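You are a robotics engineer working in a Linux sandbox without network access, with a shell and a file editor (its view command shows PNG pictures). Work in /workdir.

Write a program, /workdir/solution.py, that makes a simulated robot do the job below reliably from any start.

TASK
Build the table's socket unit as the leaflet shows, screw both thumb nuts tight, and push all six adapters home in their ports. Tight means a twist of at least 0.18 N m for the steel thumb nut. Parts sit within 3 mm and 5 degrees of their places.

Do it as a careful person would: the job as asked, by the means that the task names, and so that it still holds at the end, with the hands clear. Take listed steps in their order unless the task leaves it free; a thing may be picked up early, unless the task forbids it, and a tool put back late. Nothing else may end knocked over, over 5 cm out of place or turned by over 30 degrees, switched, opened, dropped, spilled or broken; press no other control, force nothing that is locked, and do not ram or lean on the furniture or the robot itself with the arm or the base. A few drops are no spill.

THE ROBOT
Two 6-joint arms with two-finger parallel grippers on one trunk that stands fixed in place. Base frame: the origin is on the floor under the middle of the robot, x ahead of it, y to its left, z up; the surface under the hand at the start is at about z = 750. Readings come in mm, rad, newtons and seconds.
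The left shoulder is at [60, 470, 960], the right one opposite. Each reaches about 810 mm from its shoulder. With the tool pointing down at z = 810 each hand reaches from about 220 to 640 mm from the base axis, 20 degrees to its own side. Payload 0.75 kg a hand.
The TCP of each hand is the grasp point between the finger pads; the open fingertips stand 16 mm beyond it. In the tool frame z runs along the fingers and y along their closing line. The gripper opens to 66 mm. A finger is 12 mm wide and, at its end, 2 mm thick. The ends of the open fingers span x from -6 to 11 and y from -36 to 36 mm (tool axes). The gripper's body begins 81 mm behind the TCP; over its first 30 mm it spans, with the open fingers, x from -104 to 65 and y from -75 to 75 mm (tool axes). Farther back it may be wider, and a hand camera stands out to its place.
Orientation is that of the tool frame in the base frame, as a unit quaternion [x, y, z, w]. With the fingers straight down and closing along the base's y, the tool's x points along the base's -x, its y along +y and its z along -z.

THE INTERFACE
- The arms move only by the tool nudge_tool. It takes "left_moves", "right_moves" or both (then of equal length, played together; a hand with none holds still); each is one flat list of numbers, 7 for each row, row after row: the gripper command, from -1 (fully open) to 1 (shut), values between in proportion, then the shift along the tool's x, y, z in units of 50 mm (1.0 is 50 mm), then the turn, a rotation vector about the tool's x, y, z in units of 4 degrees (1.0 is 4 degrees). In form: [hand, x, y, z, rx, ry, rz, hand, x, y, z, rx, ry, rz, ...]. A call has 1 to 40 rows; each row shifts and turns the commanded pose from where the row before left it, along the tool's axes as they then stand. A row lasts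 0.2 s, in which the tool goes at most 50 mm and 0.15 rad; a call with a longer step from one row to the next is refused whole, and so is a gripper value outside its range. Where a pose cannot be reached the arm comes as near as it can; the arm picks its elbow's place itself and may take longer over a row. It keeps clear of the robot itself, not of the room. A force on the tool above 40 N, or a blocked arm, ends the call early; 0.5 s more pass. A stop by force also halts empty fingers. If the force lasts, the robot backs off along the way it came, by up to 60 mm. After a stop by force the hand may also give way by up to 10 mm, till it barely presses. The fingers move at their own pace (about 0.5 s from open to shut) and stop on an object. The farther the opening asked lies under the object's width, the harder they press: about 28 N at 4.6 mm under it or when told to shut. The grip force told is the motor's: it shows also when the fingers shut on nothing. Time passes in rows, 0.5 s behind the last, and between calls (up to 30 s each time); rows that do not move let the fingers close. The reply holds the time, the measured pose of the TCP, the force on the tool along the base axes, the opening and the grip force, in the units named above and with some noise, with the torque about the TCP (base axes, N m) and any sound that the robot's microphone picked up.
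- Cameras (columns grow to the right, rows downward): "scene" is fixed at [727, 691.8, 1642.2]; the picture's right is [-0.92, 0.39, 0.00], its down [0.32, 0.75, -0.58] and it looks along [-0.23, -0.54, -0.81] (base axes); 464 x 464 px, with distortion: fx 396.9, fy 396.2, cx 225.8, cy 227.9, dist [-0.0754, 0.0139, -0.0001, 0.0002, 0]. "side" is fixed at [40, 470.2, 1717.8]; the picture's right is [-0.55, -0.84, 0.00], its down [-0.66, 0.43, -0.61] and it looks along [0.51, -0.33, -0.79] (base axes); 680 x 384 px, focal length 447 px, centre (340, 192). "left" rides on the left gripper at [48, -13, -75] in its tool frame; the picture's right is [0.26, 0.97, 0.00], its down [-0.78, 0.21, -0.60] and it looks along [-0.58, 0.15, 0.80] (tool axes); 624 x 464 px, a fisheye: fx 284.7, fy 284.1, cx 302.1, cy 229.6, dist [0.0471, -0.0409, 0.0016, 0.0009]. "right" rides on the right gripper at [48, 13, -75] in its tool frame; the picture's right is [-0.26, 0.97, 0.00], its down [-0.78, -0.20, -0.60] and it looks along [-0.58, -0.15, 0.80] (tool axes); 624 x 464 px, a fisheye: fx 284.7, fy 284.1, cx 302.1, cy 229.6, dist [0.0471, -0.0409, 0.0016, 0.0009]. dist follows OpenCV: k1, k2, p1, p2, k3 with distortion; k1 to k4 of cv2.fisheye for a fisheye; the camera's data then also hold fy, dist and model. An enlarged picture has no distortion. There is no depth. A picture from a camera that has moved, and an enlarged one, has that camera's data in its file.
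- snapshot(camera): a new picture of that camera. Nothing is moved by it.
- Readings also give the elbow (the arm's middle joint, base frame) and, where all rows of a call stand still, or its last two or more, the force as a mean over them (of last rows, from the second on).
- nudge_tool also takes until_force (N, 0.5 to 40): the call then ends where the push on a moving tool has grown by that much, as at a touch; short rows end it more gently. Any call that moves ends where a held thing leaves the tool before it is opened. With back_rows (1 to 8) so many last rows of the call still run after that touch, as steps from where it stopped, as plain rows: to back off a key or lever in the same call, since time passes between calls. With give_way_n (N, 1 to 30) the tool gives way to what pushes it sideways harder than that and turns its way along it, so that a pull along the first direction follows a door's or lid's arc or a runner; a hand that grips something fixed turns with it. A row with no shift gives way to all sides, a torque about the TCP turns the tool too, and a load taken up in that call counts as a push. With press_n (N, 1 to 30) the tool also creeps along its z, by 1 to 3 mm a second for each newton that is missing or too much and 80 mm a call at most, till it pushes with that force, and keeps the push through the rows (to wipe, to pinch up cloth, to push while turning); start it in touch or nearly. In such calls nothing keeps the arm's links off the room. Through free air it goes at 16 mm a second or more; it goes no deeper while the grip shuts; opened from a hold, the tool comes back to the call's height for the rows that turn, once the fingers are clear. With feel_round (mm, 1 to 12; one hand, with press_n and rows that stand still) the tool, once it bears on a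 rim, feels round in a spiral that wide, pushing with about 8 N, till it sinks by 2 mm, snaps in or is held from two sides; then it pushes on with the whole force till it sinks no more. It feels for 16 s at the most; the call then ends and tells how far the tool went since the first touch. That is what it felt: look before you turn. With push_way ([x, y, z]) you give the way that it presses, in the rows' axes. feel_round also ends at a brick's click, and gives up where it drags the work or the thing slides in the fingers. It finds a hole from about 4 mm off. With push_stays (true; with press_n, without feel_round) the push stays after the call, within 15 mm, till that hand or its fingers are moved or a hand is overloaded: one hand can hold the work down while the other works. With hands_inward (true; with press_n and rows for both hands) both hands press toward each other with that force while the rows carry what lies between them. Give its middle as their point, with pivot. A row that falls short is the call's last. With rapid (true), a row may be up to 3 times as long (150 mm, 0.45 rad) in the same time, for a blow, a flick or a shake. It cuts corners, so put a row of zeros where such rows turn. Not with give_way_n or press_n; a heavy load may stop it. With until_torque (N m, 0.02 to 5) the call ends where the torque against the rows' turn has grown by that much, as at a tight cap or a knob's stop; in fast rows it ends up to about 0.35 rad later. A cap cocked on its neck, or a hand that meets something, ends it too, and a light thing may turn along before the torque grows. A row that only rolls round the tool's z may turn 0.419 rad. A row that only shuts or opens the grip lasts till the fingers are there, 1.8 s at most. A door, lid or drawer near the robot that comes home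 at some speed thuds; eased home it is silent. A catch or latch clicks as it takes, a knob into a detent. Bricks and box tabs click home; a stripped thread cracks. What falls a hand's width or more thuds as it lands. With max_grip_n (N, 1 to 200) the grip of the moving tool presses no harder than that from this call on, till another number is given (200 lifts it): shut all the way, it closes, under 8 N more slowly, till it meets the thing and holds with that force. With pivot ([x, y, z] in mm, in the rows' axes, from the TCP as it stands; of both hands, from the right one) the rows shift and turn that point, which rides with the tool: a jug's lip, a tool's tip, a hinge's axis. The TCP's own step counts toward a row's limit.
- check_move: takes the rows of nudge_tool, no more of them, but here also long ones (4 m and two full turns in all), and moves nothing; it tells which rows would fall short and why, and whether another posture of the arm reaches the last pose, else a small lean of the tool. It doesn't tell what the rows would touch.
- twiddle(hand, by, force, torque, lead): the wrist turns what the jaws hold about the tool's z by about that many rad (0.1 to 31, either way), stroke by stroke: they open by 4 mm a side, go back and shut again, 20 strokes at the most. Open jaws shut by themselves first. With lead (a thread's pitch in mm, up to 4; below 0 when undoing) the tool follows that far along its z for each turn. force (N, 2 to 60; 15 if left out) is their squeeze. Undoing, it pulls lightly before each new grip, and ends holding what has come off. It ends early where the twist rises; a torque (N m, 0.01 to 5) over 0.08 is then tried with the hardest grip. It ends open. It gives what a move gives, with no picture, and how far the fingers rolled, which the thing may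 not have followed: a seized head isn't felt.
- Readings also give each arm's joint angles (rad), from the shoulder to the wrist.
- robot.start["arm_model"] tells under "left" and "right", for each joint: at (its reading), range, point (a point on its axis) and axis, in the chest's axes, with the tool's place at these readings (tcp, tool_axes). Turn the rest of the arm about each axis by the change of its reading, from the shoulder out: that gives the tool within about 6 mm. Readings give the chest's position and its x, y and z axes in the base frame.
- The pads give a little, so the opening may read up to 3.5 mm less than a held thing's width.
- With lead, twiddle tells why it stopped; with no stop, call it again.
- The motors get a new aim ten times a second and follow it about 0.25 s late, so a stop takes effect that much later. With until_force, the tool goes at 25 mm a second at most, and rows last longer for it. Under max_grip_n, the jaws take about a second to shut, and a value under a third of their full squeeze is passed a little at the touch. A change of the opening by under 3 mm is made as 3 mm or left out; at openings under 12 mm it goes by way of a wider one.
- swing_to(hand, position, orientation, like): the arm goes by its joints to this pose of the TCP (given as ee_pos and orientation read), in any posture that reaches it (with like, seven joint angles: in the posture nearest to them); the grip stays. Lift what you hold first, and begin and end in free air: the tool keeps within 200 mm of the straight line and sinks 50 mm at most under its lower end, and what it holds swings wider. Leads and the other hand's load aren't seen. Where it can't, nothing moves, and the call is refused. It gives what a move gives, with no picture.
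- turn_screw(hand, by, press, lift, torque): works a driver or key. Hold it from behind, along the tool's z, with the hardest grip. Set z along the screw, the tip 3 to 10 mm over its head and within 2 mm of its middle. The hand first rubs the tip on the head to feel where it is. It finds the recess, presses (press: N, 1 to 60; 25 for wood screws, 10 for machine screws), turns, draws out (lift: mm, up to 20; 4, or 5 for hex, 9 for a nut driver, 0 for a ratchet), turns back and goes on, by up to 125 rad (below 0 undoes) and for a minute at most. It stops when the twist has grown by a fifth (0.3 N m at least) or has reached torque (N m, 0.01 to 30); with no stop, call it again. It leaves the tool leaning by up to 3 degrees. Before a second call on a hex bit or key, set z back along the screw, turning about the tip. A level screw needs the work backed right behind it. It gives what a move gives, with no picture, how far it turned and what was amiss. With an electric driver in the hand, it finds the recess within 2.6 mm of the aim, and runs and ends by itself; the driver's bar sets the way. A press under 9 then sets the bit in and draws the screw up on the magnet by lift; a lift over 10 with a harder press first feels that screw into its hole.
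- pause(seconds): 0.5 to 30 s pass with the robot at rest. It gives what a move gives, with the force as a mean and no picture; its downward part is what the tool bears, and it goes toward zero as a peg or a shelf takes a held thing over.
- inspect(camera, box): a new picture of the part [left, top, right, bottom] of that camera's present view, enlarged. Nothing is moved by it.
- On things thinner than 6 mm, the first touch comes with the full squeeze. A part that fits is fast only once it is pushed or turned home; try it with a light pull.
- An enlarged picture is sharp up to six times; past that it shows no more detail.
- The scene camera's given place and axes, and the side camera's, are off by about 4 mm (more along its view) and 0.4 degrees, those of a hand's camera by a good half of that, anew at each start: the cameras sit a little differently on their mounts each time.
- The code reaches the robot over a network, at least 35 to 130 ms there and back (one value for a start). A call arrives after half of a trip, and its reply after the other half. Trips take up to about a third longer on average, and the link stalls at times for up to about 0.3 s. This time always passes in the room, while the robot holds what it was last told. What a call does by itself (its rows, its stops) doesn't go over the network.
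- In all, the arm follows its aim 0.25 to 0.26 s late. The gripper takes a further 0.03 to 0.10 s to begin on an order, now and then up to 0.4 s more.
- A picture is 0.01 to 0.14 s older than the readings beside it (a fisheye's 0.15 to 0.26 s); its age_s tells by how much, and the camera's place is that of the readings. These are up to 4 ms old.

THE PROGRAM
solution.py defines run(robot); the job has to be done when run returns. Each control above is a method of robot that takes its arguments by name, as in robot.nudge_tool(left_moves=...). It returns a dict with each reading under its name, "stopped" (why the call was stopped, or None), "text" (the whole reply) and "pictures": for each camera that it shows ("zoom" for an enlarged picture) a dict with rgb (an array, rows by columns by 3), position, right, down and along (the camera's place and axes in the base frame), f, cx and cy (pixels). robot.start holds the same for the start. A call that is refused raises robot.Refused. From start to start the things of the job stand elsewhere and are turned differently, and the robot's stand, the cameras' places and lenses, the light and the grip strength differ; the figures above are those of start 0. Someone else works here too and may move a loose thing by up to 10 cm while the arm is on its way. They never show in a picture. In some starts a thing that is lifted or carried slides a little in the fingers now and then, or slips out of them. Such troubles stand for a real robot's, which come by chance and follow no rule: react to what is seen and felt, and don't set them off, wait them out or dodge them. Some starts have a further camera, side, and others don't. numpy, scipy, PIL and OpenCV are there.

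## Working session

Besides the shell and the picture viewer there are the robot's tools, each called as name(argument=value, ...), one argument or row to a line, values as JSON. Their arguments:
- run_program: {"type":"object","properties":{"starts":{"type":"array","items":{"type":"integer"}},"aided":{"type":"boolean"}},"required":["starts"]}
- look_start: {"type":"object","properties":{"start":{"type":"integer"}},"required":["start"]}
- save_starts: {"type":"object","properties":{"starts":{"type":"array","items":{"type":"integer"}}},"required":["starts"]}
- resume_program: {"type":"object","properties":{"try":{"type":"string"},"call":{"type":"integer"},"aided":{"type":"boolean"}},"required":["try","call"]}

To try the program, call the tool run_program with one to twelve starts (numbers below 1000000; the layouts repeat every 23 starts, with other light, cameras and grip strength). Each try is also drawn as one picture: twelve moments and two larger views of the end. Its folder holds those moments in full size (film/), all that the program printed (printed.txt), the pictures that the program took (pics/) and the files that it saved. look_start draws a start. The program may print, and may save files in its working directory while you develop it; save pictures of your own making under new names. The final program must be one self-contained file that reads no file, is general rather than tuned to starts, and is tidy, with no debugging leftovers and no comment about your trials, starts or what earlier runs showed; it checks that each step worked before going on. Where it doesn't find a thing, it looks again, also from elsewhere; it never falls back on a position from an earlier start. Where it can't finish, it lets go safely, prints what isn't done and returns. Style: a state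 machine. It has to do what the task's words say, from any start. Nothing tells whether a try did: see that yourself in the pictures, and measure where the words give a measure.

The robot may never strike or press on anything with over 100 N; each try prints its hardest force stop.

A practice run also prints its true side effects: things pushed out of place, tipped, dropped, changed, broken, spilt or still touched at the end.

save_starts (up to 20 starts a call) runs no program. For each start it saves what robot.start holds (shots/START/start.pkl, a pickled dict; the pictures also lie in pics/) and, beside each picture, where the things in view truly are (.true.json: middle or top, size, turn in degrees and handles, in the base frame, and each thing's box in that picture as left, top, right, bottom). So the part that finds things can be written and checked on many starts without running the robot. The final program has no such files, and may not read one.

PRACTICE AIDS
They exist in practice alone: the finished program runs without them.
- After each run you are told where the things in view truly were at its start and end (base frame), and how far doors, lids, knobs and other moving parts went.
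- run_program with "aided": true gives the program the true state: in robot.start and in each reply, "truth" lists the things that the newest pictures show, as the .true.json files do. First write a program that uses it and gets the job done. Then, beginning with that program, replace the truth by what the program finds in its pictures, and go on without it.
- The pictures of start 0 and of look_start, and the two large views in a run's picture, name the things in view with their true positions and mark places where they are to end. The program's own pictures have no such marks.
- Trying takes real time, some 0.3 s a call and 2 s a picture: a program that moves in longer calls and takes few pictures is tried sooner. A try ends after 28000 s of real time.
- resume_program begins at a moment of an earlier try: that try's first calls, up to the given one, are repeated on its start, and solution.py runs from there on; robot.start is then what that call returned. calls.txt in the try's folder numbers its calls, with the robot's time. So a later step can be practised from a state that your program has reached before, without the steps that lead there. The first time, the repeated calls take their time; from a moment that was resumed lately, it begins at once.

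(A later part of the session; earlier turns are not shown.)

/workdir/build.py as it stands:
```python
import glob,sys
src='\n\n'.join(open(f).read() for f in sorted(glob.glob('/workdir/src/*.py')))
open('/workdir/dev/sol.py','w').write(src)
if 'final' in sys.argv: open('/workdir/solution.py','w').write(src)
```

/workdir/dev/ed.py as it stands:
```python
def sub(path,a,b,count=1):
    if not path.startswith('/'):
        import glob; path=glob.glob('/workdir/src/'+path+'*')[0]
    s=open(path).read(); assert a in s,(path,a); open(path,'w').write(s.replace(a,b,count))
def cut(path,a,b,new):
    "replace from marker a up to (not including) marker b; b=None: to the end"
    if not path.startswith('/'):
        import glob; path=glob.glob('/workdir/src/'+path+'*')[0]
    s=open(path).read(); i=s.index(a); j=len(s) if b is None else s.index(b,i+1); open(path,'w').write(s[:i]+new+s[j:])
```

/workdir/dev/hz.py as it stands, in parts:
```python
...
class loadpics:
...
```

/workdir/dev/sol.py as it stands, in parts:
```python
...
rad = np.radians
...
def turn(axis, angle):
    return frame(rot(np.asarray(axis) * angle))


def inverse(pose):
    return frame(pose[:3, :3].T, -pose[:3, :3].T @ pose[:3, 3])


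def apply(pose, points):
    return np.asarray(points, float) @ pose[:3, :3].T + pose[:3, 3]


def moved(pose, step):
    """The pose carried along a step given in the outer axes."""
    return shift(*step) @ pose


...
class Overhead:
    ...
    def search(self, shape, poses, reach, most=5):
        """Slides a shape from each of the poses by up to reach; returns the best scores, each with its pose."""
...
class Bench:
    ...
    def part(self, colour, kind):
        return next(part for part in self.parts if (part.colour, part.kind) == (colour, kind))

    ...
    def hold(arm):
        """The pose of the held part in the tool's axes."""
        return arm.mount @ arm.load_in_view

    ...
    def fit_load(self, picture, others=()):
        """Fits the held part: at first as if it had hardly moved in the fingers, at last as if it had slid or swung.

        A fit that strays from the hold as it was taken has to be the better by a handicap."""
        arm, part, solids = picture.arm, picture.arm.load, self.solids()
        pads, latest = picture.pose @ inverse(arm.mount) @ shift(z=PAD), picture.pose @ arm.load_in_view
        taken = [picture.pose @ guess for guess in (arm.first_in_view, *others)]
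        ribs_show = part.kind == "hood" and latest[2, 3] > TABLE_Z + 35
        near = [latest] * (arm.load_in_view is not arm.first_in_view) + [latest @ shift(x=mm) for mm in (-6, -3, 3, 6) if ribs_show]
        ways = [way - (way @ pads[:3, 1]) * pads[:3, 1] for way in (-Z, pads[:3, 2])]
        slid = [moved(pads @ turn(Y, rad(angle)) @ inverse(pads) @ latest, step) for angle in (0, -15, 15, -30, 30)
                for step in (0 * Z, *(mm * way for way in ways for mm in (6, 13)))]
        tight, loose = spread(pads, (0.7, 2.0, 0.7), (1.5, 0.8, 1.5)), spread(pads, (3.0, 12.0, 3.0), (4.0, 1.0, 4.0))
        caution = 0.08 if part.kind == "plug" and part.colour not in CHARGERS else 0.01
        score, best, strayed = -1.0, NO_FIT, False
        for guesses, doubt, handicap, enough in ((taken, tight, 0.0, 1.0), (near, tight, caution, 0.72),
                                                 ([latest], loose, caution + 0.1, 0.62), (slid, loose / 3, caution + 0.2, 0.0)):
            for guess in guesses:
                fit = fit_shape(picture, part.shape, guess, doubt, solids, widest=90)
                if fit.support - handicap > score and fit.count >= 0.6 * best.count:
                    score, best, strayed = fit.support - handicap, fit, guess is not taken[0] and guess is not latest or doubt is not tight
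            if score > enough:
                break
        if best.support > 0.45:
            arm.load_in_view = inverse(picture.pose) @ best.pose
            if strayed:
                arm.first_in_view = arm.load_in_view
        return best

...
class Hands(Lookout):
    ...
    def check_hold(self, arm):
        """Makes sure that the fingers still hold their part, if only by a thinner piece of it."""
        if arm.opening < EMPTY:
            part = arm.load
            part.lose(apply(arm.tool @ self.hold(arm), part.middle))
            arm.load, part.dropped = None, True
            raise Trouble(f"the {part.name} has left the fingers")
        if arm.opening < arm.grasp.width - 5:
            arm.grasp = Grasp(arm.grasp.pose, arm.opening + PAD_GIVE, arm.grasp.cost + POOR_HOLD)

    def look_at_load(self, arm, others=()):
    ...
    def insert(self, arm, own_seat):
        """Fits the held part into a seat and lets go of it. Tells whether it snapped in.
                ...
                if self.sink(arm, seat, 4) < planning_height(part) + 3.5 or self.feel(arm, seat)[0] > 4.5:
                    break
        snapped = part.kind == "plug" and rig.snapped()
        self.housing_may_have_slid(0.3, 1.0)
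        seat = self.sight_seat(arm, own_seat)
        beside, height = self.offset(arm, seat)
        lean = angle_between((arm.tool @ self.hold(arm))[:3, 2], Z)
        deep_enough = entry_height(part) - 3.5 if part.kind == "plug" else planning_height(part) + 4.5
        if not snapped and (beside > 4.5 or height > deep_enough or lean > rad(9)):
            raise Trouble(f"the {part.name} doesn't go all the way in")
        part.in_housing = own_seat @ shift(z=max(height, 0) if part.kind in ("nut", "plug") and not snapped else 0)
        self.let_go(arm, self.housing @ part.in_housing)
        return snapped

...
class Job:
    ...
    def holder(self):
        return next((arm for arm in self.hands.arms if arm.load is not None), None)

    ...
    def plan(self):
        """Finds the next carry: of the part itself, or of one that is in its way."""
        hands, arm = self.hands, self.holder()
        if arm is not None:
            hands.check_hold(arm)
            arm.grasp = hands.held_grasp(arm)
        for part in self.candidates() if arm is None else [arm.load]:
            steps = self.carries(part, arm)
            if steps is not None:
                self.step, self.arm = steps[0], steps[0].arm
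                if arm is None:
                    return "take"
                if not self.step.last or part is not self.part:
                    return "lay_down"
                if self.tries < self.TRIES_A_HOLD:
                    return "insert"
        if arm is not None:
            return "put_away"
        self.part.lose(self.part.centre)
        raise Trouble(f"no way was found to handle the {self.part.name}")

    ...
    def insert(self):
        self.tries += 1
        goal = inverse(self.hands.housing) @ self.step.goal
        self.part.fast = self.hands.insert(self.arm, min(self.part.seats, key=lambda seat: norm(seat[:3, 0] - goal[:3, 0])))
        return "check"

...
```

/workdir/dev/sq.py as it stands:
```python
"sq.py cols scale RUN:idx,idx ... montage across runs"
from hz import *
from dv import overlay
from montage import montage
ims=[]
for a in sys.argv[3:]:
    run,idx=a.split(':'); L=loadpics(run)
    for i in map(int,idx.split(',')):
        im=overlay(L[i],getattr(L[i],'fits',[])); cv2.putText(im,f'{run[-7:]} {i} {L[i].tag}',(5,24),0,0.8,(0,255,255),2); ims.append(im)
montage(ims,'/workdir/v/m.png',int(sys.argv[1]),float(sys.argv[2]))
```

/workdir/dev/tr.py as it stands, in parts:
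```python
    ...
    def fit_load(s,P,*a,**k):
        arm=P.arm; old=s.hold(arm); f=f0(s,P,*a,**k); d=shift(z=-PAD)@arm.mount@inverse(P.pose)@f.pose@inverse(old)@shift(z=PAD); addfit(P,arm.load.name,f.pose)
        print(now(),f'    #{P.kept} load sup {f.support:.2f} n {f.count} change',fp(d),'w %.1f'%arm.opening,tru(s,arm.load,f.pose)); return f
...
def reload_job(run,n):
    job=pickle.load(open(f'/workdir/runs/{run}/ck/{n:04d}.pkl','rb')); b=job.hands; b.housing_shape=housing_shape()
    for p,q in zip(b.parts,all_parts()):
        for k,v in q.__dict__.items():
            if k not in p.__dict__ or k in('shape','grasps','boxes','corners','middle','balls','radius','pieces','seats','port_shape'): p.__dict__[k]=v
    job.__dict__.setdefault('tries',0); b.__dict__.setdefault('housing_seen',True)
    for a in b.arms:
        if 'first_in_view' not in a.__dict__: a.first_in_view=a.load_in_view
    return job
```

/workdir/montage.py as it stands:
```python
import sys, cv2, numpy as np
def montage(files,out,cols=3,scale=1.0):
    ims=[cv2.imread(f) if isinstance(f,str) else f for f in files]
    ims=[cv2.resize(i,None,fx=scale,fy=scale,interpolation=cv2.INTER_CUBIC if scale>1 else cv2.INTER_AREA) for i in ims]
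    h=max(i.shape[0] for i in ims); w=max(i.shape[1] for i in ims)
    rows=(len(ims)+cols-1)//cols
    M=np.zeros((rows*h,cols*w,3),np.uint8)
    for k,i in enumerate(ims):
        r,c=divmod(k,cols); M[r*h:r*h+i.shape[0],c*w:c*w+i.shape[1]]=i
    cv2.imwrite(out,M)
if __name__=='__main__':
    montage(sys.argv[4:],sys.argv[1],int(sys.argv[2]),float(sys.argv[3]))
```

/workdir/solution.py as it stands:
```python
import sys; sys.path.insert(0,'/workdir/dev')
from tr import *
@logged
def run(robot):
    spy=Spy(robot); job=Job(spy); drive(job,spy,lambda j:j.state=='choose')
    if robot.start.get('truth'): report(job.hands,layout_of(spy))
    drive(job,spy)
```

```bash
cd /workdir/dev && grep -n "load_in_view\b" ../src/40_arm.py | head -5; sed -n 1,135p ../src/40_arm.py
```

```text
34:        self.load = self.grasp = self.load_in_view = self.first_in_view = None
# ---------------------------------------------------------------- the arms

TABLE_Z = 750.0
UPPER_ARM, UPPER_BEND, FOREARM, HAND = np.hypot(60, 300), np.arctan2(60, 300), 300.0, 199.7
JOINT_LOW = np.array([-1.7, -1.2, 0.50, -2.2, 0.18, -2.9])
JOINT_HIGH = np.array([2.2, 1.205, 2.60, 2.2, 2.10, 2.9])
SAG = np.array([0, -41e-6, -25e-6, 0, 0, 0])
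FRICTION = np.array([1.0, 12.0, 4.5, 2.5, 3.5, 4.5]) / 1000
STIFFNESS = np.array([80.0, 260.0, 260.0, 70.0, 100.0, 30.0]) * 1000
FULL_OPENING = 66.0


def hand_pointing(yaw, tilt=0.0):
    """The tool with its -x toward yaw, and its fingers tilted that way from straight down."""
    return turn(Z, yaw) @ turn(Y, -tilt) @ frame(np.diag([-1.0, 1.0, -1.0]))


class Arm:
    """One arm: its geometry, its readings, the errors learnt so far, and what it was last told."""

    def __init__(self, name, start):
        self.name = name
        self.side = 1 if name == "left" else -1
        self.shoulder = np.array([60.0, 470.0 * self.side, 960.0])
        self.signs = np.array([-self.side, 1, 1, -self.side, 1, -self.side])
        self.offsets, self.mount_error = np.zeros(6), np.zeros(6)
        self.slack = np.array([-FRICTION, FRICTION])
        self.read(start)
        self.camera = Picture(start["pictures"][name])
        self.told_mount = inverse(self.told) @ self.camera.told_pose
        self.aim, self.aim_joints, self.ways = self.told, self.readings, np.ones(6, int)
        self.aim_known = False
        self.grip = -1.0
        self.load = self.grasp = self.load_in_view = self.first_in_view = None

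    def read(self, reply):
        name = self.name
        self.told = frame(Rotation.from_quat(reply[name + "_orientation"]).as_matrix(), reply[name + "_ee_pos"])
        coarse = np.delete(np.array(reply[name + "_joint angles"], float), 2)
        self.readings = coarse + np.clip(np.nan_to_num(self.joints_for(self.told) - coarse), -0.001, 0.001)
        self.opening, self.squeeze = reply[name + "_width"], reply[name + "_grasp_force"]
        self.force = np.array(reply.get(name + "_mean force", reply[name + "_wrist_force"]))
        self.torque = np.array(reply[name + "_wrist_torque"])

    def chain(self, joints):
        """The tool's pose, a point on each joint's axis, and the axes."""
        angles = joints * self.signs
        waist = rot(Z * angles[0])
        upper = waist @ rot(Y * angles[1])
        fore = upper @ rot(Y * angles[2])
        rolled = fore @ rot(Z * angles[3])
        hand = rolled @ rot(Y * angles[4])
        elbow = self.shoulder + upper @ (60, 0, 300)
        wrist = elbow + FOREARM * fore[:, 2]
        tool = frame(hand @ rot(Z * angles[5]), wrist + HAND * hand[:, 2])
        axes = np.array([Z, waist[:, 1], waist[:, 1], fore[:, 2], rolled[:, 1], hand[:, 2]]) * self.signs[:, None]
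        return tool, np.array([self.shoulder, self.shoulder, elbow, wrist, wrist, wrist]), axes

    def pose_at(self, joints):
        return self.chain(joints)[0]

    def twists(self, joints):
        """How the hand moves with each joint, as columns in the room's axes."""
        _, points, axes = self.chain(joints)
        return np.r_[axes.T, np.cross(points, axes).T]

    def joints_for(self, poses):
        """The joint angles for one tool pose or a stack of them; not a number out of reach."""
        wrist = poses[..., :3, 3] - HAND * poses[..., :3, 2] - self.shoulder
        waist, out = np.arctan2(wrist[..., 1], wrist[..., 0]), np.hypot(wrist[..., 0], wrist[..., 1])
        cosine = ((wrist ** 2).sum(-1) - UPPER_ARM ** 2 - FOREARM ** 2) / (2 * UPPER_ARM * FOREARM)
        bend = np.arccos(np.where(np.abs(cosine) <= 1, cosine, np.nan))
        upper = np.arctan2(out, wrist[..., 2]) - np.arctan2(FOREARM * np.sin(bend), UPPER_ARM + FOREARM * cosine)
        c, s, cw, sw = np.cos(upper + bend), np.sin(upper + bend), np.cos(waist), np.sin(waist)
        fore = np.array([[c * cw, c * sw, -s], [-sw, cw, 0 * s], [s * cw, s * sw, c]])
        m = np.einsum("ij...,...jk->ik...", fore, poses[..., :3, :3])
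        angles = [waist, upper - UPPER_BEND, bend + UPPER_BEND, np.arctan2(m[1, 2], m[0, 2]),
                  np.arccos(np.clip(m[2, 2], -1, 1)), np.arctan2(m[2, 1], -m[2, 0])]
        return np.stack(angles, -1) * self.signs

    def room_left(self, poses):
        """How far, in radians, the joints stay inside their working ranges; below 0 out of them."""
        readings = self.joints_for(poses) - self.offsets
        return np.nan_to_num(np.minimum(readings - JOINT_LOW, JOINT_HIGH - readings), nan=-1.0).min(-1)

    def correction(self, readings):
        """Takes poses as the robot tells them to where they truly are."""
        return self.pose_at(readings + self.offsets) @ inverse(self.pose_at(readings))

    @property
    def joints(self):
        return self.readings + self.offsets

    @property
    def tool(self):
        return self.correction(self.readings) @ self.told

    @property
    def mount(self):
        return self.told_mount @ small_move(self.mount_error)

    def sag(self, joints):
        tool, points, axes = self.chain(joints)
        return SAG * (np.cross(apply(tool, (0, 0, -100)) - points, -Z) * axes).sum(1)

    def lead(self, joints, ways):
        """How far the motors' aim has to lie from the angles at which the joints are to come to rest."""
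        return self.sag(joints) + self.slack[ways, np.arange(6)] - self.offsets

    def bend(self, joints, force, point):
        """How much farther the aim has to lie for the hand to push with a force at a point of the room."""
        return self.twists(joints).T @ np.r_[np.cross(point, force), force] / STIFFNESS

    def learn_slack(self, which):
        miss = np.clip(self.aim_joints - self.joints - self.lead(self.joints, self.ways), -0.02, 0.02) * which
        self.slack += 0.25 * miss
        self.slack[self.ways, np.arange(6)] += 0.3 * miss

        """Sets the opening for the rows to come; an opening of 0 grips."""
        self.grip = float(np.clip(1 - 2 * opening / FULL_OPENING, -1, 1))


class Calibration:
    """Learns the joints' offsets, the cameras' seats and the housing's place from sightings of the housing."""

    ARM_DOUBT = np.r_[rad([1.2, 1.2, 1.2, 2.5, 2.5, 2.5]), rad([0.3] * 3), 1.5, 1.5, 3.0]
    HOUSING_DOUBT = np.r_[rad([0.02, 0.02, 6.0]), 40.0, 40.0, 0.2]
    UNEXPLAINED = 0.12, 0.4

    def __init__(self, arms):
        self.arms = arms
        self.covariance = np.diag(np.r_[self.ARM_DOUBT, self.ARM_DOUBT, self.HOUSING_DOUBT] ** 2)
        self.count = 0
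        self.restart(None)
```

```bash
cd /workdir/dev && python3 - <<'E'
from ed import *
sub('40','''        self.load = self.grasp = self.load_in_view = self.first_in_view = None
''','''        self.load = self.grasp = self.load_in_view = self.first_in_view = None
        self.load_seen = False
''')
sub('80','''        part = arm.load
        for size in (1.25, 1.9):
            corners = part.middle + size * (part.corners - part.middle)
            picture = self.rig.picture(arm, apply(arm.tool @ self.hold(arm), corners))
            if self.fit_load(picture, others).support > 0.6:
                break
''','''        part, arm.load_seen = arm.load, False
        for size in (1.25, 1.9):
            corners = part.middle + size * (part.corners - part.middle)
            support = self.fit_load(self.rig.picture(arm, apply(arm.tool @ self.hold(arm), corners)), others).support
            arm.load_seen |= support > 0.4
            if support > 0.6:
                break
''')
sub('80','''        if not snapped and (beside > 4.5 or height > deep_enough or lean > rad(9)):
''','''        hold_lost = part.kind == "plug" and not arm.load_seen
        if not snapped and (hold_lost or beside > 4.5 or height > deep_enough or lean > rad(9)):
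''')
sub('90','''                if self.tries < self.TRIES_A_HOLD:
''','''                if self.tries < (self.TRIES_A_HOLD if arm.load_seen else 1):
''')
sub('70','''        slid = [moved(pads @ turn(Y, rad(angle)) @ inverse(pads) @ latest, step) for angle in (0, -15, 15, -30, 30)
                for step in (0 * Z, *(mm * way for way in ways for mm in (6, 13)))]
''','''        slid, swung = ([moved(pads @ turn(Y, rad(angle)) @ inverse(pads) @ latest, step) for angle in angles
                        for step in (0 * Z, *(mm * way for way in ways for mm in (6, 13)))]
                       for angles in ((0, -15, 15, -30, 30), (-45, 45, -60, 60, -75, 75, -90, 90) * (part.kind == "plug")))
''')
sub('70','''([latest], loose, caution + 0.1, 0.62), (slid, loose / 3, caution + 0.2, 0.0)):''','''([latest], loose, caution + 0.1, 0.62), (slid, loose / 3, caution + 0.2, 0.4),
                                                 (swung, loose / 3, caution + 0.25, 0.0)):''')
sub('/workdir/dev/tr.py',"        if 'first_in_view' not in a.__dict__","        a.__dict__.setdefault('load_seen',True)\n        if 'first_in_view' not in a.__dict__")
E
cd .. && python3 build.py && cd dev && cat > /tmp/t.py <<'E'
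import sys,re,time; sys.path.insert(0,'/workdir/dev')
from tr import *
run='041_start140'; L=loadpics(run); job=reload_job(run,852); b=job.hands; part=b.part('green','plug'); arm=job.holder(); ims=[]
for i in (210,211):
    P=L[i]; P.arm=arm; arm.load_in_view=arm.first_in_view=inverse(L[208].pose)@L.L[208].fits[0][1]; old=arm.load_in_view
    t=time.time(); f=b.fit_load(P); print(f.support,f.count,fp(inverse(old)@inverse(P.pose)@f.pose),time.time()-t)
E
python3 /tmp/t.py;  grep -h "load sup 0.[0-3]" ../runs/041*/log.txt ../runs/038*/log.txt | cut -c1-100
```

```text
0.625407448122693 89 [-7.  -2.7 11.9] r[-4.27 33.49  3.1 ] 1.0233721733093262
0.6429399944727109 71 [-8.8 -2.5 12.5] r[-4.16 35.98  2.5 ] 0.860572338104248
1550.1     #210 load sup 0.25 n 93 change [-0.7 -0.6 -0.3] r[0.22 0.67 0.03] w 9.9 
1550.1     #211 load sup 0.26 n 68 change [-0.7 -0.3 -0.3] r[0.05 0.56 0.18] w 9.9 
```

```bash
cd /workdir; python3 dev/lg.py 041_start13[0-8] +TROUBLE '+ASIDE' '+PUT_AWAY' '+PRESS_HOME' '+out of reach' '+thud' '+crack'| cut -c1-130; python3 dev/lg.py 041_start141 +TROUBLE
```

```text
== 041_start130
670.3 TROUBLE no way was found to handle the right nut
703.8 TROUBLE no way was found to handle the right nut
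762.2 TROUBLE stop: the held thing left the tool; the commanded pose is now the measured one
762.2 TROUBLE the right nut has left the fingers
1111.7 [662] PUT_AWAY left nut
1129.7 TROUBLE the left nut couldn't be fitted as it was held
== 041_start131
== 041_start132
== 041_start133
455.2 TROUBLE the yellow module isn't where it was
641.2 TROUBLE stop: the held thing left the tool; the commanded pose is now the measured one
641.2 TROUBLE the grey hood has left the fingers
== 041_start134
565 ! nudge_tool left hand out of reach approached as far as the arm can: row 5 (row 5: the arm would meet the robot's body; short
== 041_start135
1053.5 TROUBLE the left nut has shifted in the fingers
1056.9 [611] PUT_AWAY left nut
1071.2 TROUBLE the left nut couldn't be fitted as it was held
1094.4 TROUBLE the left nut has left the fingers
1146.4 [649] PUT_AWAY left nut
1162.1 TROUBLE the left nut couldn't be fitted as it was held
1522.6 TROUBLE the fingers missed the left nut
== 041_start136
463.9 TROUBLE the yellow module isn't where it was
== 041_start137
== 041_start138
147 TROUBLE the black module isn't where it was
== 041_start141
```

```bash
cd /workdir && cat src/85_nuts.py; python3 dev/lg.py 041_start135 +PULL '+TIGHTEN' '+CHECK \w+ nut' '+height' +strokes | sed -n 8,40p
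```

```text
# ---------------------------------------------------------------- screwing the thumb nuts down

STROKE_STEP = 7.5
NUT_PLAY = 2 * NUT_RADIUS + 9
TIGHT, FIRM = 0.18, 0.25
PITCH, THREAD = 1.0, 6.0


def twist_felt(arm):
    """The torque against a clockwise turn about the upright, with the wrist's own friction in it."""
    return float(arm.torque @ arm.tool[:3, 2] / arm.tool[2, 2])


class Fitter(Hands):
    """Turns a nut stroke by stroke. Where the hand can't stand upright over a stud, it circles it aslant."""

    def stroke_for(self, nut):
        """An arm, and a row of its tool's poses that turns clockwise round a nut at the foot of its stud."""
        obstacles, stud = self.obstacles(nut), self.housing @ shift(*nut.seats[0][:2, 3])
        best = (np.inf, None, None)
        for arm, tilt, tips in itertools.product(self.arms, range(-40, 41, 5), (7.0, 10.0)):
            level = ROOF_TOP + tips + (16 - PAD) * np.cos(rad(tilt)) + 5.5 * np.sin(rad(abs(tilt)))
            tools = np.array([stud @ pinch((0, 0, level), yaw, tilt) for yaw in np.arange(360, -181, -STROKE_STEP)])
            room = arm.room_left(ways_in_and_out(tools)).min(1)
            room[room > 0] *= obstacles.gaps(tools[room > 0], hand_balls(NUT_PLAY), 5) > 1
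            joints = arm.joints_for(tools)
            for count in (17, 13, 11, 9, 7):
                rooms, rows = sliding_window_view(room, count).min(1), sliding_window_view(joints, count, 0)
                even = (rooms > 0.01) & (np.nan_to_num(np.abs(np.diff(rows)), nan=9).max((1, 2)) < 0.4)
                costs = ((tilt / 25) ** 2 + np.exp(-np.abs(rooms) / 0.08) + 14 / count + 0.08 * tips
                         + 8 * np.ptp(rows[:, 1], axis=1))
                first = np.where(even, costs, np.inf).argmin()
                if even[first] and costs[first] < best[0]:
                    best = (costs[first], arm, tools[first:first + count])
        if best[1] is None:
            raise Trouble(f"the {nut.name} is out of reach")
        return best[1:]

    def grip_nut(self, arm, nut, tool, way_there):
        """Comes down on the nut from the end of a way, and shuts the fingers on it."""
        down = [arm.joints_for(moved(tool, (0, 0, height))) for height in (7, 5, 3, 1.5, 0.5, 0)]
        for way in ([*way_there, *down[1:]], [down[0], *down], [down[0], *down]):
            self.rig.follow(arm, way)
            miss = arm.tool[:3, 3] - tool[:3, 3]
            if abs(miss[2]) < 3.8 and norm(miss[:2]) < 3.5:
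                break
        self.rig.set_opening(arm, 0)
        if abs(arm.opening + PAD_GIVE - 2 * NUT_RADIUS) > 2:
            if arm.opening < 2 * HUB_RADIUS - 5:
                nut.lose(nut.centre)
            self.rig.set_opening(arm, NUT_PLAY)
            raise Trouble(f"the fingers missed the {nut.name}")

    def run_down(self, arm, tools):
        """Makes one stroke. Returns the twist at its end, or None if a rising twist has stopped it."""
        path = list(arm.joints_for(tools))
        stopped = self.rig.wind(arm, path[0], path[1:], 3.0, 1, until_torque=0.15)
        return None if stopped else twist_felt(arm)

    def pull_tight(self, arm, tools, friction):
        """Turns on in small steps, over a whole ridge of the knurl, till the twist is firm. Returns its highest."""
        before, twists, highest = arm.joints_for(tools[0]), [0.0], 0.0
        for step in np.arange(1, 12) * 3 / STROKE_STEP:
            joints = arm.joints_for(between(tools[int(step)], tools[int(step) + 1], step % 1))
            if self.rig.wind(arm, before, [joints], 4.0, 2):
                break
            twists.append(twist_felt(arm) - friction)
            before, highest = joints, max(highest, np.mean(twists[-2:]))
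            if highest > FIRM:
                break
        return highest

    def tighten(self, nut):
        """Turns a nut down its stud till two pulls in a row find it tight. Returns the arm that did it."""
        rig = self.rig
        arm, tools = self.stroke_for(nut)
        arm.set_grip(NUT_PLAY)
        self.travel(arm, tools[0] @ shift(z=-HOVER))
        housing = self.fit_housing(rig.picture(arm, apply(self.housing, HOUSING_CORNERS)))
        if housing is not None:
            tools = housing @ inverse(self.housing) @ tools
        height = min(nut.in_housing[2, 3] - nut.seats[0][2, 3], THREAD)
        over = moved(tools[0], (0, 0, height + 7))
        rig.glide(arm, over @ shift(z=-18), 20)
        way_there = rig.line(arm, arm.tool, over, 8)
        free_twists, bearing, tight_pulls = [0.08], False, 0
        for _ in range(round(11 * 360 / STROKE_STEP / (len(tools) - 1))):
            stroke, friction = shift(z=height) @ tools, np.median(free_twists)
            self.grip_nut(arm, nut, stroke[0], way_there)
            if bearing:
                twist = self.pull_tight(arm, stroke, friction)
                bearing, tight_pulls = twist > 0.6 * TIGHT, (tight_pulls + 1) * (twist >= TIGHT)
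            else:
                twist = self.run_down(arm, stroke)
                bearing = twist is None or twist > friction + 0.15
                free_twists += [] if bearing else [twist]
            reached = np.abs(arm.joints_for(stroke) - arm.joints).max(1).argmin()
            height = max(height - PITCH * reached * STROKE_STEP / 360, 0)
            if bearing or not arm.aim_known:
                rig.sync(arm)
            rig.set_opening(arm, NUT_PLAY)
            if tight_pulls == 2:
                self.back_off(arm)
                self.housing_may_have_slid(2.0, 4.0)
                return arm
            way_there = list(arm.joints_for(shift(z=height + 7) @ tools[reached::-1]))
        raise Trouble(f"the {nut.name} doesn't get tight", 4)
620 #138 height 0
696.5 #150 height 0
744.9 [468] CHECK right nut
744.9 #159 height 5.3
744.9 [470] TIGHTEN right nut
744.9 strokes right 17 tilt 0 z 818.5
981.6 PULL 27 friction 2
991.9 PULL 27 friction 2
996.3 [569] CHECK right nut
996.3 #162 height 0.7
1263.6 [725] CHECK left nut
1263.6 #203 height 5.7
1263.6 [727] TIGHTEN left nut
1263.6 strokes left 13 tilt 5 z 818.9
1515.7 PULL 23 friction 1
1803 #297 height -1.7
1803 [1000] CHECK left nut
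1804.4 #299 height -1.1
1804.4 [1003] TIGHTEN left nut
1804.4 strokes left 13 tilt 5 z 818.9
1832 PULL 18 friction 8
1850.1 PULL 21 friction 8
1867.9 PULL 17 friction 8
1886 PULL 19 friction 8
1904.1 PULL 21 friction 8
1909.2 [1088] CHECK left nut
1909.2 #302 height 1.4
1954.5 #311 height 0
1993.8 #320 height 0
2028.1 #329 height -0.2
2077.7 #340 height -0.1
2111.9 #349 height -0.6
2151 #358 height -0.7
```

```bash
cd /workdir && python3 dev/lg.py 041_start135 1000 1180 -crept -askew | cut -c1-120 | head -70; python3 dev/lg.py 041_start135 1500 1800 -askew -stroke '-nut sup' | cut -c1-120 | head -40
```

```text
== 041_start135
1005.6 #163 left nut sup 0.88 n 98 moved [-1.7 -0.4 -0.3] [0.8 0.5 -11.1]
1010.6 shut 24.8 28.4
1013.3 #164 load sup 0.89 n 88 change [-0.2 1 0.1] r[6.5 0.2 7.6] w 24.8
1013.3 [580] INSERT left nut right w26 40L>40L to [518 91]
1018.9 #165 load sup 0.92 n 88 change [0.2 0 0] r[0 -0.0 0.0] w 24.8
1021.3 #166 load sup 0.90 n 87 change [0 0 0.1] r[0.0 0.0 -0.0] w 24.8
1021.3 #167 housing None
1021.3 seat rel [-1.1 0.2 28.6] r[-0.0 0.1 0.0]
1027.1 press 3 rel [0.7 -2.9 17.9] r[-0.0 -0.6 -0.4] F [1 1 7]
1031.2 #168 load sup 0.92 n 87 change [0 0 0] r[-0.0 0.0 0.1] w 24.8
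1031.2 #169 housing None
1031.2 seat rel [0.3 0.3 32.2] r[0.3 -0.3 -0.1]
1037.8 press 3 rel [0 -2.6 17.7] r[-0.2 -0.4 -0.2] F [-3 -3 7]
1048.6 ! went [1.5 2 -17.6] | stop: it sank and bears again or is held from two sides; the
1048.6 feel rel [1.8 -4.4 0.2] r[-0.4 -0.8 -0.8] F [0 0 10]
1053.5 #170 load sup 0.64 n 88 change [-5.1 0.7 -4.3] r[2.6 -11.3 -0.8] w 24
1053.5 #171 housing None
1053.5 seat rel [4.5 -0.4 39.5] r[-8.5 -8.1 -0.6]
1053.5 TROUBLE the left nut has shifted in the fingers
1053.5 [608] RECOVER left nut
1053.5 #172 load sup 0.63 n 87 change [-0.5 0.3 0.7] r[0.2 -0.7 -0.1] w 24
1053.5 [609] FIND_HOUSING left nut
1056.9 #173 housing [0 0 0.3] r[0.0 -0.0 -0.0]
1056.9 [611] PUT_AWAY left nut
1061.3 #174 load sup 0.54 n 86 change [0.2 0 -0.1] r[-0.7 0.0 0.3] w 24
1061.3 #175 load sup 0.55 n 82 change [0.5 -0.5 -0.5] r[0.5 0.2 -0.2] w 24
1066.2 press 4 at [318 -225 753] F [-6 -3 25]
1071.2 TROUBLE the left nut couldn't be fitted as it was held
1071.2 [620] RECOVER left nut
1071.2 [620] FIND left nut
1076.8 #177 left nut sup 0.78 n 59 moved [-0.2 9.7 10.9] [88.3 21.5 21.4]
1076.8 #177 left nut sup 0.48 n 76 moved [5.5 -0.6 -2.0] [-0.1 -0.1 0.3]
1076.8 #177 left nut sup 0.60 n 71 moved [16.3 3.9 16.6] [73.8 -62.2 -66.3]
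1076.8 identify steel [311.4 -234.2] -> ['left nut' array([318. -228. 762]) 90 '']
1076.8 view right [441 -74 1073] missing []
1080.5 near left nut
1080.5 #178 left nut sup 0.84 n 59 moved [-2.1 8.8 11.4] [88.4 22.2 22.1]
1080.5 #178 left nut sup 0.55 n 74 moved [1.3 -4.6 -4.1] [0.1 0.4 -1.3]
1080.5 #178 left nut sup 0.59 n 49 moved [-0.2 1.9 6.4] [46.7 11.2 23]
1080.5 identify steel [315.7 -233.2] -> ['left nut' array([319. -227. 762]) 90 '']
1080.5 [625] TAKE left nut right w26 35H>55L to [519 93]
1086.1 #179 left nut sup 0.85 n 93 moved [0.0 -0.5 0.3] [-0.4 0.3 -0.7]
1091.1 shut 24.4 28.2
1094.4 ! nudge_tool stop: the held thing left the tool; the commanded pose is now the measured one
1094.4 TROUBLE the left nut has left the fingers
1094.4 [633] RECOVER left nut
1094.4 [633] FIND left nut
1102.4 #181 left nut sup 0.69 n 78 moved [2.1 -1.4 3.2] [0.3 0.4 0]
1102.4 #181 left nut sup 0.83 n 72 moved [1.5 -0.7 4.3] [-0.2 -0.8 -2.1]
1102.4 #181 left nut sup 0.71 n 80 moved [-3.5 1.9 2.4] [8.6 2.7 36.8]
1102.4 identify steel [252.3 -149.3] -> ['left nut' array([255. -152. 762]) 179 '']
1102.4 view right [323 -218 1081] missing []
1106.3 near left nut
1106.3 #182 left nut sup 0.72 n 83 moved [3.7 0.8 -0.4] [0.1 0.1 -0.4]
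1106.3 #182 left nut sup 0.84 n 72 moved [2.3 0.9 1.9] [-0.3 -0.5 2.4]
1106.3 #182 left nut sup 0.71 n 58 moved [9.2 -2.9 19.1] [92.1 -97.4 -52]
1106.3 identify steel [249.1 -150.7] -> ['left nut' array([256. -150. 760]) 179 '']
1106.3 [639] TAKE left nut right w26 34H~60>55L to [320 -8]
1137.9 #183 left nut sup 0.83 n 68 moved [-0.5 -0.7 -0.5] [-0.3 -0.3 1]
1143.7 shut 24.2 28.5
1146.4 #184 load sup 0.79 n 48 change [0.5 1.2 -0.2] r[-0.3 2.0 0.0] w 24.2
1146.4 [649] PUT_AWAY left nut
1153.7 #185 load sup 0.80 n 48 change [0.1 0 -0.2] r[-0.2 0.2 0.1] w 24.2
1157.5 press 4 at [320 -9 762] F [-6 -6 5]
1162.1 TROUBLE the left nut couldn't be fitted as it was held
1162.1 [657] RECOVER left nut
1162.1 [657] FIND left nut
1168.8 #187 left nut sup 0.75 n 69 moved [3.1 -9.2 11.6] [16.3 -119.2 -118.8]
1168.8 #187 left nut sup 0.48 n 74 moved [-2.8 5.0 -0.0] [-0.1 -0.4 0]
== 041_start135
1502.9 shut 24.6 28.2
1515.7 PULL 23 friction 1
1521 shut 0 22.2
1522.6 TROUBLE the fingers missed the left nut
1522.6 [850] RECOVER left nut
1525.5 [852] FIND left nut
1531.7 view left [355 146 1043] missing ['left nut']
1536.4 view left [445 -17 1043] missing ['left nut']
1541.1 view left [443 285 1070] missing ['left nut']
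1543.3 view left [419 411 1059] missing ['left nut']
1552.4 identify steel [499.6 -394.5] -> []
1552.4 identify steel [616.2 -300.8] -> []
1552.4 view right [481 -364 1059] missing ['left nut']
1557.2 identify steel [502.4 -392.3] -> []
1557.2 identify steel [749.7 -509.5] -> []
1557.2 view right [444 -463 1079] missing ['left nut']
1567.7 view left [630 322 1053] missing ['left nut']
1571.2 view left [407 0 1047] missing ['left nut']
1575.1 identify steel [622.1 186.6] -> []
1575.1 identify steel [578.1 186.9] -> []
1575.1 view left [708 330 1007] missing ['left nut']
1582.1 identify steel [487.3 282.9] -> []
1582.1 identify steel [383.6 337.7] -> []
1582.1 view left [460 494 1050] missing ['left nut']
1591.7 identify steel [606.8 -303.1] -> []
1591.7 identify steel [490.5 -404.9] -> []
1591.7 view right [577 -380 1045] missing ['left nut']
1596.9 identify steel [473.2 -438.3] -> []
1596.9 identify steel [518.1 -395.3] -> []
1596.9 view right [237 -373 1068] missing ['left nut']
1603 identify steel [596.6 -311.6] -> []
1603 view right [692 -285 1029] missing ['left nut']
1607.8 view right [345 50 1065] missing ['left nut']
1618.5 view left [550 240 1052] missing ['left nut']
1622 view left [409 196 1066] missing ['left nut']
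1624.9 view left [346 -46 1068] missing ['left nut']
1627.8 identify steel [575.2 123.9] -> []
1627.8 view left [409 -44 1067] missing ['left nut']
1635.7 identify steel [501.3 -393.7] -> []
```

```bash
cd /workdir && python3 dev/lg.py 041_start135 1470 1524 | cut -c1-120; python3 dev/lg.py 041_start135 1790 1835 +housing +near +identify| cut -c1-120;  python3 dev/lg.py 041_start135 740 1005 +housing; grep -c "housing None" runs/041*/log.txt; cd dev; python3 sq.py 3 0.66 041_start135:167,169,204
```

```text
== 041_start135
1471.6 stroke 12 err [0.2 0.2 -2.5] lag 0.2 tw 1 w 24.2 F [-19 13 -3]
1477.7 shut 24.2 28
1480.9 stroke 12 err [0.5 -0.1 1] lag 0.4 tw 2 w 24.2 F [-21 16 0]
1487 shut 24.2 28.3
1490.1 stroke 12 err [0.4 0.5 -0.2] lag 0.5 tw 9 w 24.2 F [2 -3 4]
1496.2 shut 24.4 27.9
1497.8 ! nudge_tool stop: the torque grew by the amount asked; the commanded pose is now the measured one
1497.8 stroke 12 err [-0.3 -0.3 -1] lag 71.7 tw -14 w 24.4 F [-7 7 0]
1502.9 shut 24.6 28.2
1504.1 stroke 1 err [-3.1 0.2 -1.3] lag 0.8 tw 15 w 24.4 F [-6 5 9]
1505.2 stroke 1 err [-4.9 0.2 -3.4] lag 0.4 tw 2 w 23.6 F [5 -6 11]
1506.4 stroke 1 err [-6 0.2 -4.6] lag 0.8 tw 14 w 23.2 F [4 -5 10]
1507.6 stroke 1 err [-6.3 0.3 -4.8] lag 1.5 tw 27 w 23 F [-8 5 9]
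1508.7 stroke 1 err [-7.5 1 -5.9] lag 0.7 tw 16 w 22.4 F [5 -7 10]
1509.9 stroke 1 err [-8.1 1.8 -6] lag 0.4 tw 10 w 21 F [3 -5 11]
1511.1 stroke 1 err [-9.5 2.4 -6] lag 0.5 tw 11 w 19.2 F [3 -5 12]
1512.2 stroke 1 err [-9.8 2.8 -6] lag 1.2 tw 27 w 19 F [2 -4 13]
1513.4 stroke 1 err [-10.3 3.4 -5.8] lag 1.1 tw 23 w 18.2 F [-14 10 12]
1514.5 stroke 1 err [-10.3 4 -5.8] lag 1.4 tw 25 w 17.6 F [-1 -1 15]
1515.7 stroke 1 err [-7.4 5.8 -5.5] lag -0.5 tw -11 w 12.4 F [-2 1 13]
1515.7 PULL 23 friction 1
1521 shut 0 22.2
1522.6 TROUBLE the fingers missed the left nut
1522.6 [850] RECOVER left nut
== 041_start135
1803 near left nut
1803 #296 housing [0.1 0.5 1] r[0.2 -0.0 -0.0]
1804.4 near left nut
1804.4 #298 housing [-0.1 -1.2 -0.2] r[-0.1 0.0 -0.1]
1807.5 #300 housing [0.5 -0.3 0.3] r[-0.0 -0.0 -0.0]
== 041_start135
744.9 #158 housing [-0.1 0 0.1] r[-0.0 0.0 -0.0]
753.4 #160 housing [0.2 0.2 -0.2] r[0.0 -0.0 -0.0]
996.3 #161 housing [0 0 0.2] r[0 0.0 0]
runs/041_start130/log.txt:0
runs/041_start131/log.txt:3
runs/041_start132/log.txt:3
runs/041_start133/log.txt:2
runs/041_start134/log.txt:3
runs/041_start135/log.txt:5
runs/041_start136/log.txt:3
runs/041_start137/log.txt:3
runs/041_start138/log.txt:2
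runs/041_start139/log.txt:0
runs/041_start140/log.txt:4
runs/041_start141/log.txt:3
```

View /workdir/v/m.png

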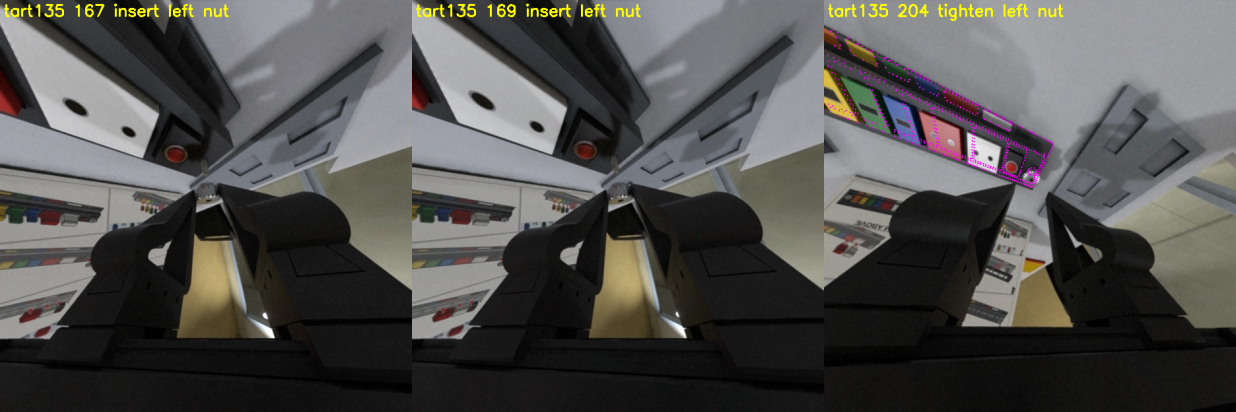

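```bash
cd /workdir && cat > /tmp/s.py <<'E'
import glob,re,numpy as np
for f in sorted(glob.glob('/workdir/runs/041*/log.txt')+glob.glob('/workdir/runs/038*/log.txt')):
    out=[]; cur=[]
    for l in open(f):
        m=re.search(r'stroke 1 err \[([^\]]*)\].* w (\S+)',l)
        if m: e=np.array(m[1].split(),float); cur.append((np.hypot(*e[:2]),float(m[2])))
        m=re.search(r'PULL (\S+) friction (\S+)',l)
        if m and cur: c=np.array(cur); out.append(f'{m[1]}/{m[2]} e{c[:,0].max():.1f} w{c[:,1].min():.1f}'); cur=[]
    print(f.split('/')[-2][-3:],' | '.join(out))
E
python3 /tmp/s.py; sed -n 215,367p src/40_arm.py
```

```text
117 27/-4 e0.7 w24.2 | 28/-4 e0.5 w24.2 | 29/5 e0.6 w24.6 | 27/5 e0.7 w24.2
118 27/7 e0.3 w24.8 | 35/7 e1.6 w24.4 | 30/6 e0.9 w24.3 | 26/6 e0.7 w24.2
119 23/6 e13.9 w0.0 | 11/6 e10.2 w0.0 | 3/6 e11.1 w0.0 | 25/8 e9.3 w17.5 | 27/8 e0.8 w24.2 | 26/-6 e1.5 w24.2 | 22/-6 e2.9 w24.2
120 26/5 e0.5 w24.2 | 25/5 e1.8 w24.4 | 29/6 e2.1 w24.2 | 21/6 e2.5 w24.2
121 29/4 e1.7 w24.4 | 26/4 e1.5 w24.2 | 26/5 e1.9 w24.1 | 30/5 e1.5 w24.1
123 30/5 e2.4 w24.3 | 27/5 e2.9 w24.3 | 31/7 e1.3 w24.3 | 26/7 e1.2 w24.2
124 28/5 e1.0 w24.2 | 41/5 e0.9 w24.2 | 30/-4 e3.8 w23.5 | 27/-4 e1.9 w24.2
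125 
126 25/3 e1.4 w24.3 | 28/3 e1.3 w24.1 | 26/4 e1.4 w24.3 | 31/4 e0.6 w24.1
127 30/-0 e0.7 w24.1 | 29/-0 e1.4 w24.1 | 32/3 e3.7 w24.1 | 33/3 e1.3 w24.5
128 26/8 e0.9 w24.1 | 31/8 e1.4 w24.1 | 27/6 e0.1 w24.1 | 26/6 e1.7 w24.1
129 30/-11 e1.1 w24.4 | 27/-11 e0.4 w24.9 | 21/6 e6.1 w22.4 | 26/6 e1.6 w24.1
130 26/4 e0.7 w24.2 | 30/4 e1.4 w24.2 | 28/4 e2.1 w24.1 | 25/4 e1.5 w24.2
131 22/5 e7.1 w22.4 | 25/5 e0.9 w24.0 | 27/5 e3.2 w24.4 | 29/5 e0.7 w24.0
132 25/7 e1.3 w24.5 | 28/7 e0.9 w24.2 | 33/4 e0.9 w24.0 | 30/4 e1.5 w24.5
133 35/4 e1.7 w24.0 | 33/4 e1.8 w24.0 | 30/4 e3.2 w24.4 | 29/4 e0.7 w24.8
134 26/5 e1.3 w24.3 | 28/5 e2.6 w24.3 | 22/5 e2.8 w24.3 | 24/5 e1.8 w24.3
135 27/2 e0.8 w24.2 | 27/2 e1.7 w24.2 | 23/1 e11.0 w12.4 | 18/8 e1.4 w24.2 | 21/8 e7.3 w21.8 | 17/8 e0.9 w24.2 | 19/8 e6.2 w22.8 | 21/8 e5.8 w22.8
136 29/5 e1.4 w24.2 | 27/5 e1.6 w24.2 | 30/2 e1.1 w24.2 | 26/2 e1.7 w24.2
137 34/5 e0.7 w24.5 | 32/5 e0.9 w24.3 | 28/4 e0.3 w24.1 | 31/4 e1.1 w24.1
138 26/3 e2.6 w24.5 | 29/3 e2.3 w24.5 | 28/1 e3.0 w24.1 | 37/1 e1.7 w24.1
139 
140 25/-4 e2.1 w24.3 | 31/-4 e2.3 w24.3 | 34/1 e1.3 w24.3 | 25/1 e1.5 w24.3
141 25/8 e1.7 w24.2 | 26/8 e1.6 w24.2 | 24/6 e1.4 w24.2 | 25/6 e0.9 w24.2
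def row_count(mm, radians, speed, spin):
    need = max(mm / speed, radians / spin)
    return int(np.ceil(need + 1.7)) if need > 1.2 else 1 + int(need > 0.4) + int(need > 0.8)


class Rig:
    """Moves the arms and takes the pictures. Poses are true ones, as far as the calibration knows."""

    def __init__(self, robot):
        self.robot = robot
        self.reply = robot.start
        self.sounds = []
        self.left, self.right = self.arms = [Arm(name, robot.start) for name in ("left", "right")]
        self.calibration = Calibration(self.arms)

    def call(self, control, **arguments):
        try:
            self.reply = getattr(self.robot, control)(**arguments)
        except self.robot.Refused as refusal:
            raise Blocked(f"{control} was refused: {refusal}") from refusal
        for arm in self.arms:
            if arm.name + "_ee_pos" in self.reply:
                arm.read(self.reply)
            if arm.name + " hand out of reach" in self.reply["text"]:
                arm.aim_known = False
        if self.reply.get("heard"):
            self.sounds.append(str(self.reply["heard"]))
        return self.reply

    def snapped(self):
        return any("snap" in sound or "click" in sound for sound in self.sounds)

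    def picture(self, arm, points=None, widest=200):
        """A picture from a hand's camera; if points are given, enlarged round them."""
        if points is None:
            data = self.call("snapshot", camera=arm.name)["pictures"][arm.name]
        else:
            pixels = arm.camera.project(apply(inverse(arm.tool @ arm.mount), points))
            low, high = pixels.min(0), pixels.max(0)
            half = np.clip((high - low).max() / 2 + 14, 54, widest)
            middle = np.clip((low + high) / 2, half, arm.camera.size - half)
            box = [int(v) for v in (*middle - half, *middle + half)]
            data = self.call("inspect", camera=arm.name, box=box)["pictures"]["zoom"]
        picture = Picture(data)
        picture.arm, picture.readings = arm, arm.readings
        picture.blockers = [planes_in(inverse(arm.mount), planes) for planes in finger_solids(arm.opening)]
        self.calibration.place(picture)
        return picture

    def sync(self, arm, joints=None):
        """Gives the arm an absolute aim, so that rows start from a known one. Without joints it rests where it is."""
        joints = arm.joints if joints is None else joints
        aim_joints = joints - arm.offsets + arm.sag(joints) + arm.slack.mean(0)
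        aim = arm.pose_at(aim_joints)
        self.call("swing_to", hand=arm.name, position=aim[:3, 3].tolist(),
                  orientation=Rotation.from_matrix(aim[:3, :3]).as_quat().tolist(),
                  like=np.insert(aim_joints, 2, 0).tolist())
        arm.aim, arm.aim_joints, arm.aim_known = aim, aim_joints, not self.reply["stopped"]

    @staticmethod
    def rows_through(arm, aims):
        """Rows that lead the arm's aim through these joint angles."""
        rows = []
        for joints in aims:
            pose = arm.pose_at(joints)
            step = inverse(arm.aim) @ pose
            count = int(max(norm(step[:3, 3]) / 49, norm(rotvec(step)) / 0.147)) + 1
            for k in range(count):
                part = inverse(between(np.eye(4), step, k / count)) @ between(np.eye(4), step, (k + 1) / count)
                rows.append([arm.grip, *part[:3, 3] / 50, *rotvec(part) / rad(4)])
            arm.aim, arm.aim_joints = pose, joints
        return rows

    def play(self, arm, rows, rest=0, **options):
        """Plays rows, then some that stand still. Returns why they were stopped, if they were."""
        rows = rows + [[arm.grip] + [0.0] * 6] * rest
        for first in range(0, len(rows), 40):
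            moves = {arm.name + "_moves": np.ravel(rows[first:first + 40]).tolist()}
            if self.call("nudge_tool", **moves, **options)["stopped"]:
                arm.aim_known = False
                break
        return self.reply["stopped"]

    def follow(self, arm, path, rest=0, free=True):
        """Takes the arm along a path of joint angles, with a lead against weight and friction.

        free tells that it is to end in touch with nothing."""
        if not arm.aim_known:
            self.sync(arm)
        aims, first = [], arm.joints
        last = first
        for joints in path:
            turned = np.abs(joints - last) > 0.0015
            arm.ways = np.where(turned, joints > last, arm.ways).astype(int)
            last = np.where(turned, joints, last)
            aims.append(joints + arm.lead(joints, arm.ways))
        stopped = self.play(arm, self.rows_through(arm, aims), rest)
        if stopped and free:
            raise Blocked(stopped)
        if free and arm.aim_known:
            arm.learn_slack(np.abs(path[-1] - first) > 0.003)
        return stopped

    @staticmethod
    def line(arm, start, goal, speed=30.0, spin=0.1):
        """The joint angles along a straight way of the tool."""
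        step = inverse(start) @ goal
        parts = eased(row_count(norm(step[:3, 3]), norm(rotvec(step)), speed, spin))
        path = arm.joints_for(np.array([between(start, goal, part) for part in parts]))
        if np.isnan(path).any() or np.abs(np.diff(np.r_[[arm.joints_for(start)], path], axis=0)).max() > 1.0:
            raise Blocked("a straight way is out of reach")
        return list(path)

    @staticmethod
    def sweep(arm, start, goal):
        """The joint angles along an even turn of all joints."""
        poses = [arm.pose_at(start + (goal - start) * part) for part in np.linspace(0, 1, 7)]
        steps = [inverse(a) @ b for a, b in zip(poses, poses[1:])]
        mm, radians = max(norm(step[:3, 3]) for step in steps), max(norm(rotvec(step)) for step in steps)
        return [start + (goal - start) * part for part in eased(row_count(6 * mm, 6 * radians, 46, 0.138))]

    def glide(self, arm, goal, speed=30.0, rest=0, free=True):
        return self.follow(arm, self.line(arm, arm.tool, goal, speed), rest, free)

    def press(self, arm, goal, newtons, point, count=4):
        """Aims so that the tool, once it is in the goal, pushes straight down through a point of the room."""
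        if not arm.aim_known:
            self.sync(arm)
        joints, lower = arm.joints_for(np.array([goal, moved(goal, -Z)]))
        if np.isnan(joints + lower).any():
            raise Blocked("a push is out of reach")
        arm.ways = np.where(np.abs(lower - joints) > 2e-4, lower > joints, arm.ways).astype(int)
        aim = joints + arm.lead(joints, arm.ways) + arm.bend(joints, -newtons * Z, point)
        aims = [arm.aim_joints + (aim - arm.aim_joints) * (k + 1) / count for k in range(count)]
        return self.play(arm, self.rows_through(arm, aims), 2)

    def wind(self, arm, start, path, newtons, rest=0, **options):
        """Turns what the hand grips along a path of joint angles, leaning on it from above all the way."""
        aims = []
        for last, joints in zip([start, *path], path):
            turned = (np.abs(joints - last) > 2e-4) & (np.arange(6) != 1)
            arm.ways = np.where(turned, joints > last, arm.ways).astype(int)
            point = apply(arm.pose_at(joints), (0, 0, 10))
            aims.append(joints + arm.lead(joints, arm.ways) + arm.bend(joints, -newtons * Z, point))
        return self.play(arm, self.rows_through(arm, aims), rest, **options)

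    def feel(self, arm, newtons, radius):
        """Lowers the tool till it bears, and feels round for a way in."""
        self.play(arm, [], 2, press_n=newtons, feel_round=radius, push_way=(-arm.told[2, :3]).tolist())
        arm.aim_known = False

    def set_opening(self, arm, opening):
        arm.set_grip(opening)
```

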